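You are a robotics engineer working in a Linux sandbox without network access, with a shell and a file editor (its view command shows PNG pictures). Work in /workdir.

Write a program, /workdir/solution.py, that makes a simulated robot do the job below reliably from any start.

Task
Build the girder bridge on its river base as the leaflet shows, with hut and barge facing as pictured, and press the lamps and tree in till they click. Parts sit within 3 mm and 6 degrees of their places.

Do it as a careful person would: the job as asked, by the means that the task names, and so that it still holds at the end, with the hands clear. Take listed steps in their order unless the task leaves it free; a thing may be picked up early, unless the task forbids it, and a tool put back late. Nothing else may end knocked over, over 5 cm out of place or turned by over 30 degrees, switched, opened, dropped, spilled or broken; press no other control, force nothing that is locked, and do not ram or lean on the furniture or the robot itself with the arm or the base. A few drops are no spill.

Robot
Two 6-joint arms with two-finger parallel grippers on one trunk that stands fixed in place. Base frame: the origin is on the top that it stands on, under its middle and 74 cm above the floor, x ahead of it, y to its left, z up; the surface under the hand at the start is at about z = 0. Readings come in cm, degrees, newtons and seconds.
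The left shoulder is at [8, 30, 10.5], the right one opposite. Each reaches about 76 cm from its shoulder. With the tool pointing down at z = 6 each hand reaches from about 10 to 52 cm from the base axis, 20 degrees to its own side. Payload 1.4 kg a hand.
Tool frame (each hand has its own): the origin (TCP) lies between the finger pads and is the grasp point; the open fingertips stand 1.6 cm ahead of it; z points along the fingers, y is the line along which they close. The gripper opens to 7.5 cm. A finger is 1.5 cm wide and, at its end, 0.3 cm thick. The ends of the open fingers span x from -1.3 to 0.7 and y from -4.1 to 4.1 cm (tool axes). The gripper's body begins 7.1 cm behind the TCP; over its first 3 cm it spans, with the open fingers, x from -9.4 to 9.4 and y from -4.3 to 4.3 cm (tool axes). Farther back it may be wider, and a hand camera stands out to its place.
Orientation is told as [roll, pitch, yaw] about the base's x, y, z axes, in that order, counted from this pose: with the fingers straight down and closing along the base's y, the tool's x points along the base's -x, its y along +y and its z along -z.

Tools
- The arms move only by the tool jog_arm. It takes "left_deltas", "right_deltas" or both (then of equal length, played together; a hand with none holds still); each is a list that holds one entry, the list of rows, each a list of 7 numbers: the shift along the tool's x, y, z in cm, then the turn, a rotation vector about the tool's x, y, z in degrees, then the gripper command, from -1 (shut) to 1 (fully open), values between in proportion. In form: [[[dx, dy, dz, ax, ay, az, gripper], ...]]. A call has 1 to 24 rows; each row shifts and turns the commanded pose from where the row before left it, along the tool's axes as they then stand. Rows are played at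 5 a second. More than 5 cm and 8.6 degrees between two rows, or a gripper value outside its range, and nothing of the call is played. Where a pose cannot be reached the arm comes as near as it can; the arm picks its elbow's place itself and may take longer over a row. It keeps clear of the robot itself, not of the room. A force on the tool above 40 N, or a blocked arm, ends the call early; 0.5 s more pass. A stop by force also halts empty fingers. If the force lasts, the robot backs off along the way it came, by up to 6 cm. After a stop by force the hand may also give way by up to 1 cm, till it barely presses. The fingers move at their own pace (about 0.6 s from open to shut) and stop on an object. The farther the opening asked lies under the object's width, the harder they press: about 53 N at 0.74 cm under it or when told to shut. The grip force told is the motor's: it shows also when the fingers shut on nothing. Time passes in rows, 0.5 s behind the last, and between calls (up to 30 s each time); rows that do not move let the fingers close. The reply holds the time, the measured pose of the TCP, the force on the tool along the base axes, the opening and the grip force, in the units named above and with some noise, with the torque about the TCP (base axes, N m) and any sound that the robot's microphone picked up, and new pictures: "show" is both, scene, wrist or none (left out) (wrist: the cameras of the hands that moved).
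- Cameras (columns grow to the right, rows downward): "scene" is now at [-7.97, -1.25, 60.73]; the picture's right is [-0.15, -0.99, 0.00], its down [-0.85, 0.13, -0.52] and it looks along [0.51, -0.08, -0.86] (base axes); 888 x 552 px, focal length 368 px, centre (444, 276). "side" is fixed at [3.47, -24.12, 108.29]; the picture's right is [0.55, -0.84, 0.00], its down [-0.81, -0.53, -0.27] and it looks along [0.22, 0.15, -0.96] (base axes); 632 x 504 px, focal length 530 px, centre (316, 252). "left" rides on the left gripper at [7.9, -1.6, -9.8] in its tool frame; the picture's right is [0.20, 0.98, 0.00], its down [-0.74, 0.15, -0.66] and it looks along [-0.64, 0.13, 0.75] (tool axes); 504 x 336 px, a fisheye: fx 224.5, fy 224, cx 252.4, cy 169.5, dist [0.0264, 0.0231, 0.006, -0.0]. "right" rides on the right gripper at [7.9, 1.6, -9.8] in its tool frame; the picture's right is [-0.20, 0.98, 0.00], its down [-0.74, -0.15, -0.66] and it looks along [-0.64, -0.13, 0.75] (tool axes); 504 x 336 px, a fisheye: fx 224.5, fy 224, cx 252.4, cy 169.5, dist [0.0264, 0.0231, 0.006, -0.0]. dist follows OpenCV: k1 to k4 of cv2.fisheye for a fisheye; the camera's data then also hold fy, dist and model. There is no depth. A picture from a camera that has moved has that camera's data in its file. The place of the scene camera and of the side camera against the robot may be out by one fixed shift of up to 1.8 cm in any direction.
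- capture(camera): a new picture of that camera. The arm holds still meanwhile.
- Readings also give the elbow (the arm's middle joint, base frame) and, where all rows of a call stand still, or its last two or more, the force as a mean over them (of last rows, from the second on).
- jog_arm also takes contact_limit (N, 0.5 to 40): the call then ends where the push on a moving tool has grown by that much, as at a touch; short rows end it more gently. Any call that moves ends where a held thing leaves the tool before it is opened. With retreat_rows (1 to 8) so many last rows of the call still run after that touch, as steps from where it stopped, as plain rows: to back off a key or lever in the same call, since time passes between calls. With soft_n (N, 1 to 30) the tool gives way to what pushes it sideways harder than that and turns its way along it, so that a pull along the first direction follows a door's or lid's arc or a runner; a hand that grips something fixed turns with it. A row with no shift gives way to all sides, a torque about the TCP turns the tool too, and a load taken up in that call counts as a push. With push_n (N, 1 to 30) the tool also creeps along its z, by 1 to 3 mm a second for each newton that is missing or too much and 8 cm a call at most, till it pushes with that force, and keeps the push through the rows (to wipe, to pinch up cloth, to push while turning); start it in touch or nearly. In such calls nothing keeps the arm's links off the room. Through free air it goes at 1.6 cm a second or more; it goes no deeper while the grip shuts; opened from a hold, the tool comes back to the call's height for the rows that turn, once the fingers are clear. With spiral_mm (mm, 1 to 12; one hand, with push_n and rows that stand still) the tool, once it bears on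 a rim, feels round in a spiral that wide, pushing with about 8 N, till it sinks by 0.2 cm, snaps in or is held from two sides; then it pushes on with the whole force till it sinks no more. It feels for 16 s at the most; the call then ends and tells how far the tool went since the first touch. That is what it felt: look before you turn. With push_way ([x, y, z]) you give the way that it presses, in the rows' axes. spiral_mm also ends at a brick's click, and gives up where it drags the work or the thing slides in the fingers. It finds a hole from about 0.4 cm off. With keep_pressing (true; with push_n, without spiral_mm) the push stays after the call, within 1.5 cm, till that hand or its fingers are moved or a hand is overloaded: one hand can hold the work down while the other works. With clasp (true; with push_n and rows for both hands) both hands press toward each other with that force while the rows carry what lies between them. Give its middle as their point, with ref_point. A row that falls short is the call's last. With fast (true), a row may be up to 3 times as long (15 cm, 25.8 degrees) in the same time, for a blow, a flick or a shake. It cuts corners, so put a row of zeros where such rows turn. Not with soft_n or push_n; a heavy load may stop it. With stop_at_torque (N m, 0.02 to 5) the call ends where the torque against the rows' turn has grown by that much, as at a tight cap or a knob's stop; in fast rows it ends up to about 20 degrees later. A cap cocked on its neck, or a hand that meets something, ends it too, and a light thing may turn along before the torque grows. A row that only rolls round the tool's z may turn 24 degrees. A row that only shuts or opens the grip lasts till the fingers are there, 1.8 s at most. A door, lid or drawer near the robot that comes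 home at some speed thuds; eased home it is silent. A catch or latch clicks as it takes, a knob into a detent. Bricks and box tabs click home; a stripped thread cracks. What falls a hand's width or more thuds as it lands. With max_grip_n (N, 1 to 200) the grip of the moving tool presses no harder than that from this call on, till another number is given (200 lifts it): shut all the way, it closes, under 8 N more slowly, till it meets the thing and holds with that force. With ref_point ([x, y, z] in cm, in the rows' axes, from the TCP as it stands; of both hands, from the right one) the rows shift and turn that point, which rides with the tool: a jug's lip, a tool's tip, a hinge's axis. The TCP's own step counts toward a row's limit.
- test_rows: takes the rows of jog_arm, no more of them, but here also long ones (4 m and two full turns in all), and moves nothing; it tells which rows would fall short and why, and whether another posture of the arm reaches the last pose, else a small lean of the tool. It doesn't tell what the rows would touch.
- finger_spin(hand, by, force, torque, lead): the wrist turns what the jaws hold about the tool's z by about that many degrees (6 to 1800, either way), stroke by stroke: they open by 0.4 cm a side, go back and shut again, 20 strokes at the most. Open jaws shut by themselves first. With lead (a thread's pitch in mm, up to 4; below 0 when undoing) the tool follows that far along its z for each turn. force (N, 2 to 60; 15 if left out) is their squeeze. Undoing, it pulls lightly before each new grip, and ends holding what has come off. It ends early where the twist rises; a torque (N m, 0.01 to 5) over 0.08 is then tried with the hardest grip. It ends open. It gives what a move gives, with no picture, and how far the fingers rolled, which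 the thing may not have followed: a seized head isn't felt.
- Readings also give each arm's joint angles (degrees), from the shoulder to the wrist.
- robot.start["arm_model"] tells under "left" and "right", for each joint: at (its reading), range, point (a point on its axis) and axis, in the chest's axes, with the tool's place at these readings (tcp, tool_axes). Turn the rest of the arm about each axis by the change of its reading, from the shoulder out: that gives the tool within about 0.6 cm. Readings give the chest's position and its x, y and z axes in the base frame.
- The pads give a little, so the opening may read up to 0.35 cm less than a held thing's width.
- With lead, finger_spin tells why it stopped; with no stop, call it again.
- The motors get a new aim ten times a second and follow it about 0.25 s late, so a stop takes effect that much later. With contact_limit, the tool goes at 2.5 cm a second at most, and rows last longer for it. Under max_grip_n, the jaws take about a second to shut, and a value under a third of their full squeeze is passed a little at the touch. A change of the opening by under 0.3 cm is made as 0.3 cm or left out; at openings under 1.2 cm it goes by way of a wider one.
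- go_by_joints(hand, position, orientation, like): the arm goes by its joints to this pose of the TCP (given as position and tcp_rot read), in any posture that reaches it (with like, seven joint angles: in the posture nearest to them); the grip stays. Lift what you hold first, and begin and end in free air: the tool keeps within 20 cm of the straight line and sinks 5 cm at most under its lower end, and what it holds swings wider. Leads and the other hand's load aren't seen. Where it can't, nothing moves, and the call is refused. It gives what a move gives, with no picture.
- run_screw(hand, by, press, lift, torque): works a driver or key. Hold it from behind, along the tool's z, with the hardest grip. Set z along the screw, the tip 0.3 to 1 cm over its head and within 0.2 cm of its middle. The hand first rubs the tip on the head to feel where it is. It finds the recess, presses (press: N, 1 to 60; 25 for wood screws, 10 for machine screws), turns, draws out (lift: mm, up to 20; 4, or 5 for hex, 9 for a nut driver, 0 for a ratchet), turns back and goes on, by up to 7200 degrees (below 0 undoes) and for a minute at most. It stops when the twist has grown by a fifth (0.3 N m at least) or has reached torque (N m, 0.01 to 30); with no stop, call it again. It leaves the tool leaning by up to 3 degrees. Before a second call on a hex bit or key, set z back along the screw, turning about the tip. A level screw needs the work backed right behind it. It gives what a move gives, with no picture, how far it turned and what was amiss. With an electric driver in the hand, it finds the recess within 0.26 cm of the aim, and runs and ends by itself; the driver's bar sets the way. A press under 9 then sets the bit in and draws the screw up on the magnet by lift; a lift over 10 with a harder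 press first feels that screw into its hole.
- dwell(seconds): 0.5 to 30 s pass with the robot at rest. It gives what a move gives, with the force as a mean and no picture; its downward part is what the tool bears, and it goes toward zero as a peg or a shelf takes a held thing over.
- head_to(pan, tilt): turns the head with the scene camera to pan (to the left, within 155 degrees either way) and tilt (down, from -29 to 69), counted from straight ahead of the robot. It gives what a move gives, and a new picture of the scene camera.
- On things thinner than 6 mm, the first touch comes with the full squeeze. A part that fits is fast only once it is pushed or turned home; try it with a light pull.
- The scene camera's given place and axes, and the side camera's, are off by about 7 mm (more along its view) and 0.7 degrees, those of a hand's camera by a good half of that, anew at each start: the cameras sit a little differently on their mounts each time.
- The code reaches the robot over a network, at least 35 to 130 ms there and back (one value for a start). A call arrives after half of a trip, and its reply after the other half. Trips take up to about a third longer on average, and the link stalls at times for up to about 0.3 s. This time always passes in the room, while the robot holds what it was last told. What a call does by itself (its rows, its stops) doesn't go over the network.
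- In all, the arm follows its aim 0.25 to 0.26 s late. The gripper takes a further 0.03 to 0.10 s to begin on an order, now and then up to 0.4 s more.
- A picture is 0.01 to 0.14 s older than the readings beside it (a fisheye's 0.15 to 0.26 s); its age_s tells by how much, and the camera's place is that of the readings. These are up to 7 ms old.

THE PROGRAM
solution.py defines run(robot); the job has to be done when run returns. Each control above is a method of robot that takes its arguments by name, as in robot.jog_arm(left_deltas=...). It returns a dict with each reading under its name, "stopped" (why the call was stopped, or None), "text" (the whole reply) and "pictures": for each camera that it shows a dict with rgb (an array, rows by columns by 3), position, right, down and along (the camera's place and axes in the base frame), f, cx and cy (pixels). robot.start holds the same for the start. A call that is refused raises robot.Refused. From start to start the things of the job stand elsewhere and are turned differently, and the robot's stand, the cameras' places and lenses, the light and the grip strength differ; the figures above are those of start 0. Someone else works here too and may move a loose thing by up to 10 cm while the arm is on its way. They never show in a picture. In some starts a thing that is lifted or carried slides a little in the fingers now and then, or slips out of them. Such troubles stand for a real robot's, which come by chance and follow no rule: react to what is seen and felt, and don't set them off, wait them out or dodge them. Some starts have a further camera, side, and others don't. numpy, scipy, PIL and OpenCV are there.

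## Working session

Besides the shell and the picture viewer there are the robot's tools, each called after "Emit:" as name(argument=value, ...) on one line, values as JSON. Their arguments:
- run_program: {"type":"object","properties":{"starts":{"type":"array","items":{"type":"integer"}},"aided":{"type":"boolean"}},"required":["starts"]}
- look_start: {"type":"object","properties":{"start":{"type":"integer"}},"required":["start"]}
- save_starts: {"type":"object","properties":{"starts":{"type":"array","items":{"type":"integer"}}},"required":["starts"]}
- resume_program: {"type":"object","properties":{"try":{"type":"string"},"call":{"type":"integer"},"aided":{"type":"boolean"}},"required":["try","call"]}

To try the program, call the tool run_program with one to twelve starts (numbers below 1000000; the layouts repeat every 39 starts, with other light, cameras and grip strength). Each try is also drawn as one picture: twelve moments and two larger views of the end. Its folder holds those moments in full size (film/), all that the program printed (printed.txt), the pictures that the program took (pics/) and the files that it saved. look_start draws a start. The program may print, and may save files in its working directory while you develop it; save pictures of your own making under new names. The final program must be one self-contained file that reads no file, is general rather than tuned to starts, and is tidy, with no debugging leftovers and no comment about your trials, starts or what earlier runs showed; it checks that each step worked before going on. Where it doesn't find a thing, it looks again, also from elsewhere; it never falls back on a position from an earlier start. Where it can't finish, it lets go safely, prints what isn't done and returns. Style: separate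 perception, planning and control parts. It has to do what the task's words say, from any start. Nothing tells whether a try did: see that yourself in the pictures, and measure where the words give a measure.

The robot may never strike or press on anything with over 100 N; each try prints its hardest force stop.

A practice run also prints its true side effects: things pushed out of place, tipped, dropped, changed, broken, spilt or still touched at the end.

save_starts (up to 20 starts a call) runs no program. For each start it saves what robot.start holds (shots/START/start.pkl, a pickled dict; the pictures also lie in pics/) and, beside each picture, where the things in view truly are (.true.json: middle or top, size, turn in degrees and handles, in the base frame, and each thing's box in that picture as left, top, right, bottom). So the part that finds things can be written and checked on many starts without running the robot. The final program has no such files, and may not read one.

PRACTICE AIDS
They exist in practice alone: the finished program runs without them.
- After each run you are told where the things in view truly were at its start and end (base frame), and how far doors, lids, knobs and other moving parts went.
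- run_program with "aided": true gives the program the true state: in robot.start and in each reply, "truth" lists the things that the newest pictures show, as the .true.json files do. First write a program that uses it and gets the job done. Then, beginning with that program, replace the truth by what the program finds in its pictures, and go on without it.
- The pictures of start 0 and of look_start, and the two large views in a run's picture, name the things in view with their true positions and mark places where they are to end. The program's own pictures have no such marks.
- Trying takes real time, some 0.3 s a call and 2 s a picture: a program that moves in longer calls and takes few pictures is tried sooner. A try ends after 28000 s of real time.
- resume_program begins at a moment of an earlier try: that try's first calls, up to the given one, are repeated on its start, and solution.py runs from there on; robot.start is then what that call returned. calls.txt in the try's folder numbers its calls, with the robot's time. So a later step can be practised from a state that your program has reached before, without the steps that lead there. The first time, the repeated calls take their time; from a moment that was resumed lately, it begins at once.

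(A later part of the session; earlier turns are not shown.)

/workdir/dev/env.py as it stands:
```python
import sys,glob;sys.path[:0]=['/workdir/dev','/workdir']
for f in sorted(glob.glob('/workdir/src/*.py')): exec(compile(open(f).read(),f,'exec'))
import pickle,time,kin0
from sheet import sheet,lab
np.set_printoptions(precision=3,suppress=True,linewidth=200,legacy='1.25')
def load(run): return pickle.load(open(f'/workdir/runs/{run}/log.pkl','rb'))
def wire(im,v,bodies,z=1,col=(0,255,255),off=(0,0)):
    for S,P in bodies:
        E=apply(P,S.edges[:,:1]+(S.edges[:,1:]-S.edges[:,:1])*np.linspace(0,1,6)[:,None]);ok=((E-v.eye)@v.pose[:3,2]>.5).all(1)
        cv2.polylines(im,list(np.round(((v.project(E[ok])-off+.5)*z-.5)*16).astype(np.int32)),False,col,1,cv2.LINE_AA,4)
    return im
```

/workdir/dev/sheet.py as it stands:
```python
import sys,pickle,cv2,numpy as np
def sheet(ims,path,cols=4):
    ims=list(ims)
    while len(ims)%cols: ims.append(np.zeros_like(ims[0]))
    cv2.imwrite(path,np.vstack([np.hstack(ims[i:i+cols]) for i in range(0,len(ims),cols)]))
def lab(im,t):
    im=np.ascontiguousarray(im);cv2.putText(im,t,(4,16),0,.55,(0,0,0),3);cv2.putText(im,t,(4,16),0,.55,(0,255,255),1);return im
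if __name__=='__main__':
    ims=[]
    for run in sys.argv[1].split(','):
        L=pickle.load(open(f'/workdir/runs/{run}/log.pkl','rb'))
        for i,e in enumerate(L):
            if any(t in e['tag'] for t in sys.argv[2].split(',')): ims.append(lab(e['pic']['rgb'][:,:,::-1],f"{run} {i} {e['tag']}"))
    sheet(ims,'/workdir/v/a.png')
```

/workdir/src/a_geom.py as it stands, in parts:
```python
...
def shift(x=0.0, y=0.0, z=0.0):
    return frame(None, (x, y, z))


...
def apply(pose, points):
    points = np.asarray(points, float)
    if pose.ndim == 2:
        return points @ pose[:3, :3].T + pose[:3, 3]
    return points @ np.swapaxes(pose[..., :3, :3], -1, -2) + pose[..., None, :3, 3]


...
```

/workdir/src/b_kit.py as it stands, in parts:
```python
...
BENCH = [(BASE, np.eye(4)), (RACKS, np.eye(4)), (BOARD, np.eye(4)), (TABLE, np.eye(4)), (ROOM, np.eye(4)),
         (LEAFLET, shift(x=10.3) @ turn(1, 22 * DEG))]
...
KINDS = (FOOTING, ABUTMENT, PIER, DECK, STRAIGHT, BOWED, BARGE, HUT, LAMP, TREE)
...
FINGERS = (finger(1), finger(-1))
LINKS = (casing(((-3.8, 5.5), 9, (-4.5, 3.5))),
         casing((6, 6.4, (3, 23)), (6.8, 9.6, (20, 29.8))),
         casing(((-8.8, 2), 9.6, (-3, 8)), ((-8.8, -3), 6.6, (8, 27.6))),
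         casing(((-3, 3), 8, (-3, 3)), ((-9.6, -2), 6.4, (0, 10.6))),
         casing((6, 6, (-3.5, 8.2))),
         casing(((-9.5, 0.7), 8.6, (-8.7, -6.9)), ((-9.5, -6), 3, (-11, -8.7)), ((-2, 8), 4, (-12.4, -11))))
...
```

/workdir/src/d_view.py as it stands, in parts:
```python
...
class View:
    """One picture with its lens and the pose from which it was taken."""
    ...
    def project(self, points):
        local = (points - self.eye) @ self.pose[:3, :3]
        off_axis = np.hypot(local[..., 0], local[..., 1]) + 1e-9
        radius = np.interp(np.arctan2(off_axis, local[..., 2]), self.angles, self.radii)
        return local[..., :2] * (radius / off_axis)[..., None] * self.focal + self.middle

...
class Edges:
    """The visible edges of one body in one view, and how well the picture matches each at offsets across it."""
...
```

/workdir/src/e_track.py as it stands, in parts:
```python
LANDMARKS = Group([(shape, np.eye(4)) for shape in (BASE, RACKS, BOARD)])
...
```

```bash
cd /workdir/runs; grep -n -A75 'SEAT left footing' 007_start29/log.txt | cut -d- -f2- | head -60;  grep -A45 'SEAT left abutment' 007_start29/log.txt; grep -h '^\[' 007_start29/log.txt
```

```text
41:SEAT left footing (1.2685479819774628, [('left', 0, 3.0), ('left', 0, 3.0)])
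   57.8 r 34 {'fast': True} miss [ 3.5  -0.14  5.89] F [ 0.49 -0.57  0.78] gap 7.5 0.1  right joints allow a turn about the tool's z of: [120.0, -120.0]
   66.2 l 33 {'fast': True} miss [-4.63 -0.11 -0.29] F [0.19 0.12 1.01] gap 7.5 0.0  left joints allow a turn about the tool's z of: [10.0, -230.0]
   67.4 l 0 {} miss  F [ 0.28 -0.07 -0.21] gap 4.4 0.1  left joints allow a turn about the tool's z of: [10.0, -230.0]
    picture 6
      fit group q0.77 n130 [-0.15 -0.05 -0.43  0.09 -0.08  0.04]
      fit land q0.49 n98 [-1.07 -2.73 -1.65 -0.06 -0.32  0.13]
      fit land q0.49 n98 [-1.06 -2.73 -1.66 -0.06 -0.32  0.13]
      fit land q0.49 n98 [-1.06 -2.74 -1.65 -0.06 -0.32  0.13]
      fit footing q0.43 n177 [ 3.35  0.83 -2.3   0.33  0.49 -0.45]
   69.8 l 5 {} miss [-0.08 -0.21  0.98] F [ 0.48 -0.67  0.84] gap 4.4 0.1  left joints allow a turn about the tool's z of: [0.0, -230.0]
    picture 7
      fit group q0.62 n130 [-0.09 -0.04 -0.37  0.08 -0.07  0.07]
      fit land q0.50 n95 [-0.08 -1.76 -0.24  0.12 -0.45  0.12]
      fit land q0.50 n95 [-0.08 -1.76 -0.24  0.12 -0.45  0.12]
      fit land q0.50 n95 [-0.07 -1.76 -0.24  0.12 -0.45  0.12]
      fit footing q0.38 n207 [-0.8   1.47  0.62 -0.21 -0.18  0.02]
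  grasp err [-2.6   1.39 -0.43  0.2   0.11  0.23]
   71.7 l 1 {} miss [ 1.14  0.96 -0.77] F [-1.31  1.45 -0.03] gap 4.4 0.0  left joints allow a turn about the tool's z of: [0.0, -230.0]
   72.9 l 1 {} miss [ 0.59  0.07 -0.39] F [ 0.74 -0.66 -0.56] gap 4.4 0.1  left joints allow a turn about the tool's z of: [0.0, -230.0]
   74.6 l 0 {} miss  F [-0.47  0.41 -0.24] gap 2.92 53.0  left joints allow a turn about the tool's z of: [0.0, -230.0]
  width 3.0 2.92
   76.5 l 4 {} miss [-0.77  0.09 -1.09] F [ 0.63 -1.11 -1.55] gap 2.92 53.1  left joints allow a turn about the tool's z of: [0.0, -230.0]
    picture 8
      fit land q0.52 n106 [-0.48 -2.56 -0.19  0.05 -0.41  0.07]
      fit land q0.52 n106 [-0.48 -2.56 -0.2   0.05 -0.41  0.07]
      fit land q0.52 n106 [-0.48 -2.56 -0.19  0.05 -0.41  0.07]
      fit footing q0.33 n195 [ 0.03 -0.34  0.15 -0.26 -0.26 -0.15]
      fit footing q0.28 n175 [ 0.29  2.79 -0.83  5.   -0.5   0.37]
      fit footing q0.28 n175 [ 0.31  2.93 -0.88  5.22 -0.52  0.39]
      fit footing q0.27 n173 [ 0.43  4.39 -1.3   7.56 -0.57  0.69]
   78.5 l 5 {'fast': True} miss [ 1.58 -1.4  -0.54] F [-0.1  0.  -0.7] gap 2.92 52.4  left joints allow a turn about the tool's z of: [10.0, -220.0]
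   84.0 l 22 {'fast': True} miss [-1.44  1.93 -0.17] F [-1.11 -0.05 -0.98] gap 2.92 52.8  left joints allow a turn about the tool's z of: [120.0, -120.0]
    picture 9
      fit land q0.55 n513 [ 0.82  1.13 -0.96  0.09 -0.11  0.3 ]
      fit footing q0.25 n198 [-0.31  0.38  0.    0.99  0.14  0.08]
      fit footing q0.25 n198 [-0.32  0.42  0.02  1.04  0.14  0.1 ]
      fit footing q0.25 n198 [-0.32  0.42  0.02  1.04  0.14  0.1 ]
      fit footing q0.25 n198 [-0.32  0.42  0.02  1.03  0.14  0.1 ]
  part vs seat [-1.01  1.08 20.33] [-0.15  0.28 -0.02]
   86.3 l 3 {} miss [-1.34 -0.02  0.8 ] F [-0.4   0.16  0.43] gap 2.92 53.0  left joints allow a turn about the tool's z of: [120.0, -120.0]
    picture 10
      fit land q0.54 n516 [ 0.19 -1.27 -0.48  0.01 -0.04 -0.11]
      fit footing q0.28 n197 [-0.32  0.59  0.22  0.8   0.37  0.06]
      fit footing q0.28 n197 [-0.32  0.7   0.31  0.88  0.33  0.04]
      fit footing q0.28 n197 [-0.33  0.75  0.36  0.91  0.31  0.07]
      fit footing q0.28 n197 [-0.33  0.74  0.36  0.91  0.31  0.06]
  part vs seat [-0.7   0.18 13.01] [-0.13 -0.09  0.28]
   89.2 l 7 {} miss [0.22 0.3  1.58] F [3.86 0.19 6.41] gap 2.92 52.6  left joints allow a turn about the tool's z of: [120.0, -120.0]
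    picture 11
      fit land q0.55 n514 [ 0.41 -0.39 -0.39 -0.01 -0.01 -0.03]
      fit footing q0.33 n163 [-0.3   0.82  0.25  1.    0.32  0.1 ]
      fit footing q0.32 n166 [-0.4   1.13  0.53  1.21  0.4   0.11]
      fit footing q0.32 n166 [-0.4   1.13  0.53  1.21  0.41  0.11]
      fit footing q0.32 n166 [-0.4   1.13  0.53  1.21  0.41  0.12]
  part vs seat [-0.24 -0.38  0.53] [1.11 0.45 0.31]
   90.9 l 2 {} miss [-0.91  0.54  0.98] F [3.29 0.58 8.62] gap 2.92 52.4  left joints allow a turn about the tool's z of: [120.0, -120.0]
   91.9 l 0 {} miss  F [ 0.13 -0.02  3.61] gap 3.92 0.0  left joints allow a turn about the tool's z of: [120.0, -120.0]
   93.7 l 4 {} miss [-0.17  0.83 -3.1 ] F [-0.5  -0.17 -1.33] gap 3.92 0.2  left joints allow a turn about the tool's z of: [120.0, -120.0]
    picture 12
SEAT left abutment (0.986191064119339, [('left', 30, 5.6), ('left', 30, 5.6)])
   134.2 l 8 {'fast': True} miss [ 0.03 -0.03 -0.27] F [-4.8  2.6 -1.9] gap 3.92 0.0  left joints allow a turn about the tool's z of: [170.0, -70.0]
   137.8 l 13 {'fast': True} miss [ 1.19 -0.56  1.04] F [-3.61  2.29 -1.37] gap 3.92 0.1  left joints allow a turn about the tool's z of: [20.0, -10.0]
   139.0 l 0 {} miss  F [ 3.67 -1.89  0.66] gap 7.02 0.1  left joints allow a turn about the tool's z of: [20.0, -10.0]
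    picture 21
      fit group q0.60 n144 [-0.12  0.09  0.18 -0.04 -0.08  0.01]
      fit land q0.40 n251 [-1.48 -1.46 -0.98 -0.04 -0.04  0.  ]
      fit abutment q0.58 n412 [ 0.33 -1.86 -0.93 -0.13 -0.24 -0.14]
   141.6 l 7 {} miss [ 0.1  -1.59  2.67] F [-0.38  0.54  0.02] gap 7.02 0.0  left joints allow a turn about the tool's z of: [30.0, -10.0]
   142.8 l 1 {} miss [ 0.35 -0.11  0.19] F [ 2.39 -1.51  0.22] gap 7.02 0.0  left joints allow a turn about the tool's z of: [40.0, -10.0]
    picture 22
      fit land q0.45 n162 [-0.57 -0.98 -1.04  0.04 -0.05 -0.02]
      fit abutment q0.53 n415 [ 1.58  0.46  1.07  0.4   0.02 -0.18]
  grasp err [ 0.73 -0.78 -0.19  0.93  0.06  0.17]
   144.3 l 0 {} miss  F [ 1.87 -1.37  1.21] gap 5.56 53.2  left joints allow a turn about the tool's z of: [40.0, -10.0]
  width 5.6 5.56
   146.1 l 4 {} miss [-0.32  0.97 -0.86] F [-4.72  3.1  -2.46] gap 5.56 53.4  left joints allow a turn about the tool's z of: [30.0, -10.0]
    picture 23
      fit land q0.41 n165 [-0.39  0.02 -0.36  0.09 -0.03  0.04]
      fit abutment q0.56 n416 [ 0.36  1.03  0.1   0.81  0.18 -0.23]
   151.2 l 21 {'fast': True} miss [-0.64 -1.79 -3.41] F [ 2.3 -1.3  0.5] gap 5.56 52.9  left joints allow a turn about the tool's z of: [70.0, -170.0]
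   154.3 l 11 {'fast': True} miss [ 3.18 -0.86  2.2 ] F [-0.11 -0.29 -0.32] gap 5.56 53.0  left joints allow a turn about the tool's z of: [20.0, -210.0]
    picture 24
      fit land q0.44 n486 [-0.4   1.29 -0.63  0.03 -0.15  0.11]
      fit abutment q0.54 n414 [ 0.45  0.01  0.31 -0.07 -0.29  0.08]
  part vs seat [ 4.26 -4.33 22.77] [ 0.51 -1.02 -0.19]
   156.3 l 3 {} miss [ 0.3   1.21 -0.83] F [ 2.28 -0.71 -0.83] gap 5.56 52.5  left joints allow a turn about the tool's z of: [30.0, -210.0]
    picture 25
      fit land q0.46 n443 [ 0.24  0.95 -0.07 -0.08 -0.16  0.14]
      fit abutment q0.54 n414 [ 0.09 -0.09 -0.03 -0.06 -0.05 -0.04]
  part vs seat [ 0.22 -0.09 10.76] [ 0.02 -0.27 -0.29]
   158.8 l 6 {} miss [0.42 5.76 8.14] F [-2.64 -1.65  4.42] gap 5.56 53.3  left joints allow a turn about the tool's z of: [30.0, -210.0]
    picture 26
      fit land q0.47 n428 [ 0.03  0.61 -1.02 -0.15 -0.13  0.13]
      fit abutment q0.54 n415 [-0.22  0.18 -0.03  0.12  0.14 -0.02]
  part vs seat [1.12 7.85 7.32] [0.34 2.49 0.16]
   160.4 l 2 {} miss [-0.16  1.08  1.55] F [-1.29 -2.12  6.36] gap 5.56 52.9  left joints allow a turn about the tool's z of: [30.0, -210.0]
   161.6 l 0 {} miss  F [-0.46 -0.52  1.75] gap 6.56 0.2  left joints allow a turn about the tool's z of: [30.0, -210.0]
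   164.0 l 7 {} miss [ 0.55  1.08 -0.7 ] F [-1.74  0.12 -1.04] gap 6.56 0.1  left joints allow a turn about the tool's z of: [30.0, -210.0]
    picture 27
      fit land q0.44 n494 [-0.14 -0.78  0.02 -0.14 -0.06 -0.05]
      fit abutment q0.07 n414 [ 2.7   1.03  0.02  0.44  0.69 -0.08]
  FINAL abutment [-0.47  0.01  0.19 -0.05  0.07  0.05]
SEAT right abutment (6.4682722091674805, [('right', 39, 5.6), ('right', 50, 5.6)])
   169.2 l 19 {'fast': True} miss [-0.42  1.11 -1.66] F [ 0.1 -2.1 -3. ] gap 6.56 0.0  left joints allow a turn about the tool's z of: [90.0, -150.0]
   172.1 l 9 {'fast': True} miss [ 0.59 -1.05  0.68] F [0.27 0.85 0.98] gap 6.56 0.1  left joints allow a turn about the tool's z of: [120.0, -120.0]
[ 1.24 -0.08 -0.25  0.21 -0.95  0.25  0.62  0.42 -0.44  2.55  2.24  2.42  0.    0.05  0.09  0.22  0.85 -0.44  0.05 -0.12  0.21 -0.13 -0.04 -0.11]
[-0.62 -0.16 -0.2   0.09 -0.87  0.05  0.12  0.04 -0.43 -1.94 -0.17  0.77  0.    0.03  0.09  0.21  0.99  0.29 -0.25  0.2   0.15 -0.06 -0.21  0.46]
```

```bash
cd /workdir/dev; cat > show.py <<'E'
from env import *
KN={k.name:k for k in KINDS}
def dots(im,v,shape,pose,others,z,off,col):
    e=Edges(v,shape,pose,others,1,900)
    if e.count:
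        for p in (e.pixels-off+.5)*z-.5: cv2.circle(im,tuple((p*16).astype(int)),12,col,-1,cv2.LINE_AA,4)
def hand(e):
    return [(s,e['tool']@shift(y=sd*e['gap']/2)) for s,sd in zip(FINGERS,(1,-1))]+[(LINKS[5],e['tool'])]
def draw(e,i,z=3,w=210,h=190,plain=False):
    v=View(e['pic']);v.pose=e['pose'];f=[x for x in e['fits'] if x[0] in KN]
    f=max(f,key=lambda x:x[2]) if f else None
    c=v.project(apply(f[1],KN[f[0]].shape.centre)) if f else v.middle
    off=np.clip(c-[w/2,h/2],0,v.size-[w,h]).astype(int)
    im=v.rgb[off[1]:off[1]+h,off[0]:off[0]+w,::-1];im=(255*(im/255)**.75).astype(np.uint8);im=cv2.resize(im,None,fx=z,fy=z,interpolation=cv2.INTER_CUBIC)
    if not plain:
        o=hand(e)+[(KN[n].shape,p) for j,(n,p) in enumerate(e['parts']) if not f or np.linalg.norm((p-f[1])[:3,3])>1.5 or n!=f[0]]
        if f: dots(im,v,KN[f[0]].shape,f[1],o+BENCH,z,off,(0,255,255));o.append((KN[f[0]].shape,f[1]))
        dots(im,v,LANDMARKS,e['kit'],o+BENCH[3:],z,off,(255,0,255))
    return lab(im,f"{i} {f[0]} {f[2]:.2f}" if f else str(i))
if __name__=='__main__':
    ims=[]
    for a in sys.argv[1:]:
        r,I=a.split(':');L=load(r)
        for i in I.split(','): ims.append(draw(L[int(i.strip('pw'))],i,plain='p' in i,**(dict(z=1.75,w=360,h=326) if 'w' in i else {})))
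    sheet([cv2.resize(i,(630,570)) for i in ims],'/workdir/v/a.png',3)
E
python show.py 007_start29:7,10,10p,25,25w,26; cd ../runs; grep -E 'SEAT|FINAL|part vs|width|Error|Setback' 007_start29/log.txt | tail -n +16 | cut -c1-110 | awk '/SEAT/{printf "\n%s\n",$0;next}{gsub(/ +/," ");sub(/part vs seat/,"");printf "%s;",$0}'; tail -n1 007_start29/log.txt
```

```text
  [ 4.26 -4.33 22.77] [ 0.51 -1.02 -0.19];  [ 0.22 -0.09 10.76] [ 0.02 -0.27 -0.29];  [1.12 7.85 7.32] [0.34 2.49 0.16]; FINAL abutment [-0.47 0.01 0.19 -0.05 0.07 0.05];
SEAT right abutment (6.4682722091674805, [('right', 39, 5.6), ('right', 50, 5.6)])
 width 5.6 5.56;  [-2.82 1.53 20.51] [ 0.02 0.35 -0.13];  [ 0.15 1.3 10.74] [-0.06 -0.38 0.11];  [ 0.84 0.65 12.68] [-0.03 -0.22 0.27];  [ 0.35 -0.05 0.02] [ 0.04 -0.21 0.14]; FINAL abutment [ 0.02 -0.37 0.19 0.05 -0.09 0.1 ];
SEAT left pier (0.6264707148075104, [('left', 20, 5.0), ('left', 20, 5.0)])
 width 5.0 4.92;  [ 0.61 1.64 21.81] [ 0.28 0.47 -0.23];  [ 0.71 0.08 12.69] [-0.19 0.05 0.07];  [ 0.15 -0.81 0.02] [ 0. -0.29 0.09]; FINAL pier [ 0.41 0.57 0.04 -0.01 0.05 -0.04];
SEAT right pier (0.6428741812705994, [('left', 20, 5.0), ('left', 20, 5.0)])
 width 5.0 4.92;  [-0.77 -2.42 18.93] [-0.52 1.68 -0.01];  [ 0.17 -1.5 13.17] [0.73 3.07 0.35];  [-0.37 -1.36 11.14] [-0.41 1.8 0.17];  [-0.11 -1.85 12.66] [ 0.26 2.23 -0.01];  [-0.36 -1.45 10.58] [-0.18 1.72 0.01];  [0.03 1.56 5.72] [-0.49 -6.53 0.06]; FINAL pier [ 2.07 -0.44 1.06 -0.27 -1.13 -0.18];
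SEAT left deck (1.0217468291521072, [('left', 14, 5.8), ('left', 10, 5.8)])
 width 5.8 5.72;  [ 0.4 -1.15 30.25] [-0.08 0.48 0.09];  [-1.51 -0.88 21.14] [ 0.32 0.19 -0.03];  [-0.44 0.53 22.41] [ 0.08 -0.26 -0. ];  [0.96 0.03 0.46] [-0.24 -0.26 -0.11]; FINAL deck [0.02 0.05 0.16 0.1 0.05 0.19];
SEAT middle deck (1.5436010658740997, [('left', 0, 5.8), ('left', 0, 5.8)])
 width 5.8 5.7;  [-0.29 -2.23 31.99] [-0.15 0.22 0.1 ];  [ 0.54 -0.41 21.33] [-0.11 0.28 0.34];  [-0. 0.47 0.08] [0.04 0.01 0.03]; FINAL deck [-0.65 -0.06 0.27 0.03 0.07 0.03];
SEAT right deck (1.9067953824996948, [('left', 0, 5.8), ('left', 0, 5.8)])
 width 5.8 5.7;  [-1.04 -1.65 31.04] [-0.03 -0.04 0.21];  [ 0.25 -0.13 20.63] [ 0.09 -0.23 0.2 ];  [-0.29 0.8 0.2 ] [-0.45 0.2 0.12]; FINAL deck [ 1.18 -0. -0.08 0.21 0.23 0.12];
SEAT rear left straight girder (4.193521440029144, [('left', 0, 0.7), ('left', 0, 0.7)])
 width 0.7 0.6;  [-0.05 1.04 20.67] [-1.89 0.42 0.37];  [-0.14 0.01 12. ] [ 0.33 -0.04 -0.38];  [-0.06 -0.59 1.26] [1.82 0.8 0.13]; FINAL straight girder [-0.64 -0.01 0.3 -0.07 0.04 0.06];
SEAT front left straight girder (3.572600305080414, [('left', 0, 0.7), ('left', 4, 0.7)])
 width 0.7 0.62;  [ 2.14 -1.81 23.69] [-0.19 0.09 0.32];  [-1.48 -1.3 11.15] [1.99 0.49 0.32];  [-1.3 0.61 11.39] [ 0.62 -0.48 -0.33];  [ 0.71 1.08 12.44] [-0.44 0. -0.02];  [-0.08 -1.72 0.67] [-0.05 0.51 0.14]; FINAL straight girder [0.44 0.26 0.35 0.05 0.01 0.14];
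SEAT rear right straight girder (4.481857240200043, [('left', 10, 0.7), ('left', 10, 0.7)])
 width 0.7 0.6;  [ 2.91 -0.41 21.76] [ 1.61 -0.32 -0.07];  [-0.69 0.22 10.31] [0.27 0.01 0.63];  [ 0.11 -0.78 0.52] [-0.07 0.17 0.14]; FINAL straight girder [0. 0. 0. 0. 0. 0.];
SEAT front right straight girder (4.724045753479004, [('left', 4, 0.7), ('left', 4, 0.7)])
 width 0.7 0.6;  [ 0.77 -0.24 20.38] [ 1.08 -0.38 0.08];  [ 0.04 -0.01 11.38] [-1.19 -0. -0.43];  [ 0.05 -0.73 0.44] [-0.56 0.25 -0. ]; FINAL straight girder [ 0.28 -0.33 0.33 0.04 0.02 0.03];
SEAT rear middle bowed girder (1.5493899136781693, [('left', 0, 0.7), ('left', 4, 0.7)])
 width 0.7 0.6;  [-0.93 0.09 21.59] [-0.21 -0.26 -0.07];  [ 0.59 0.18 12.75] [ 0.5 -0.71 0.29];  [-0.16 -2.29 2.44] [-0.46 2.52 0.27]; FINAL bowed girder [-0.72 -0.1 0.36 0. 0.02 -0.01];
SEAT front middle bowed girder (0.6525097340345383, [('left', 10, 0.7), ('left', 10, 0.7)])
 width 0.7 0.6;  [ 1.35 -1.66 23.16] [ 0.58 -0.93 -0.08];  [-0.22 0.58 13.03] [ 0.77 -0.32 -0.1 ];  [-0.26 -0.86 2.74] [ 0.63 -0.52 0.27]; FINAL bowed girder [ 1.06 -0.49 0.48 -0.01 -0.41 0.05];
SEAT barge None

SEAT hut (1.7535848021507263, [('left', 30, 3.7), ('left', 30, 3.7)])
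 width 3.7 3.6;  [-2.77 0.4 21.69] [ 0.35 -0.04 0.19];  [ 1.28 0.07 13. ] [ 0.92 -0.09 0.07];  [ 1.17 -0.16 12.5 ] [0.28 0.13 0.04];  [ 0.29 -0.48 11.64] [-0.17 -0.08 0.08];  [0.76 0.07 0.3 ] [0.73 0.2 0.06]; FINAL hut [ 0.63 -0.14 -0.29 -0.05 0.09 -0.08];
SEAT left lamp (2.0791218876838684, [('left', 10, 1.38), ('left', 10, 1.38)])
 width 1.38 1.24;  [-0.13 -0.73 20.8 ] [ 0. -0.11 0. ];  [-0.92 0.11 11.36] [ 0.28 -0.06 -0. ];  [ 0.62 -0.52 0.15] [-0.09 0.13 0. ];  [ 0.6 -0.44 -0.03] [-0.13 0.31 0. ]; FINAL lamp [ 3.32 1.47 -0.18 0.61 -1.81 -0. ];
SEAT right lamp (1.6642164587974548, [('left', 0, 1.38), ('left', 0, 1.38)])
 width 1.38 1.24;  [-1.48 -0.15 19.38] [-0.15 0.02 0. ];  [ 0.56 -1.12 13.66] [0.03 0.05 0. ];  [-0.26 -0.16 11.72] [-0.12 0.15 -0. ];  [0.35 0.06 0.83] [ 0.09 -0. 0. ];  [0.44 0.04 0.77] [ 0.43 -0.03 0. ]; FINAL lamp [ 0.85 0.28 -0.93 -0.26 0.51 0. ];
SEAT tree None
cpu 54.268430906
```

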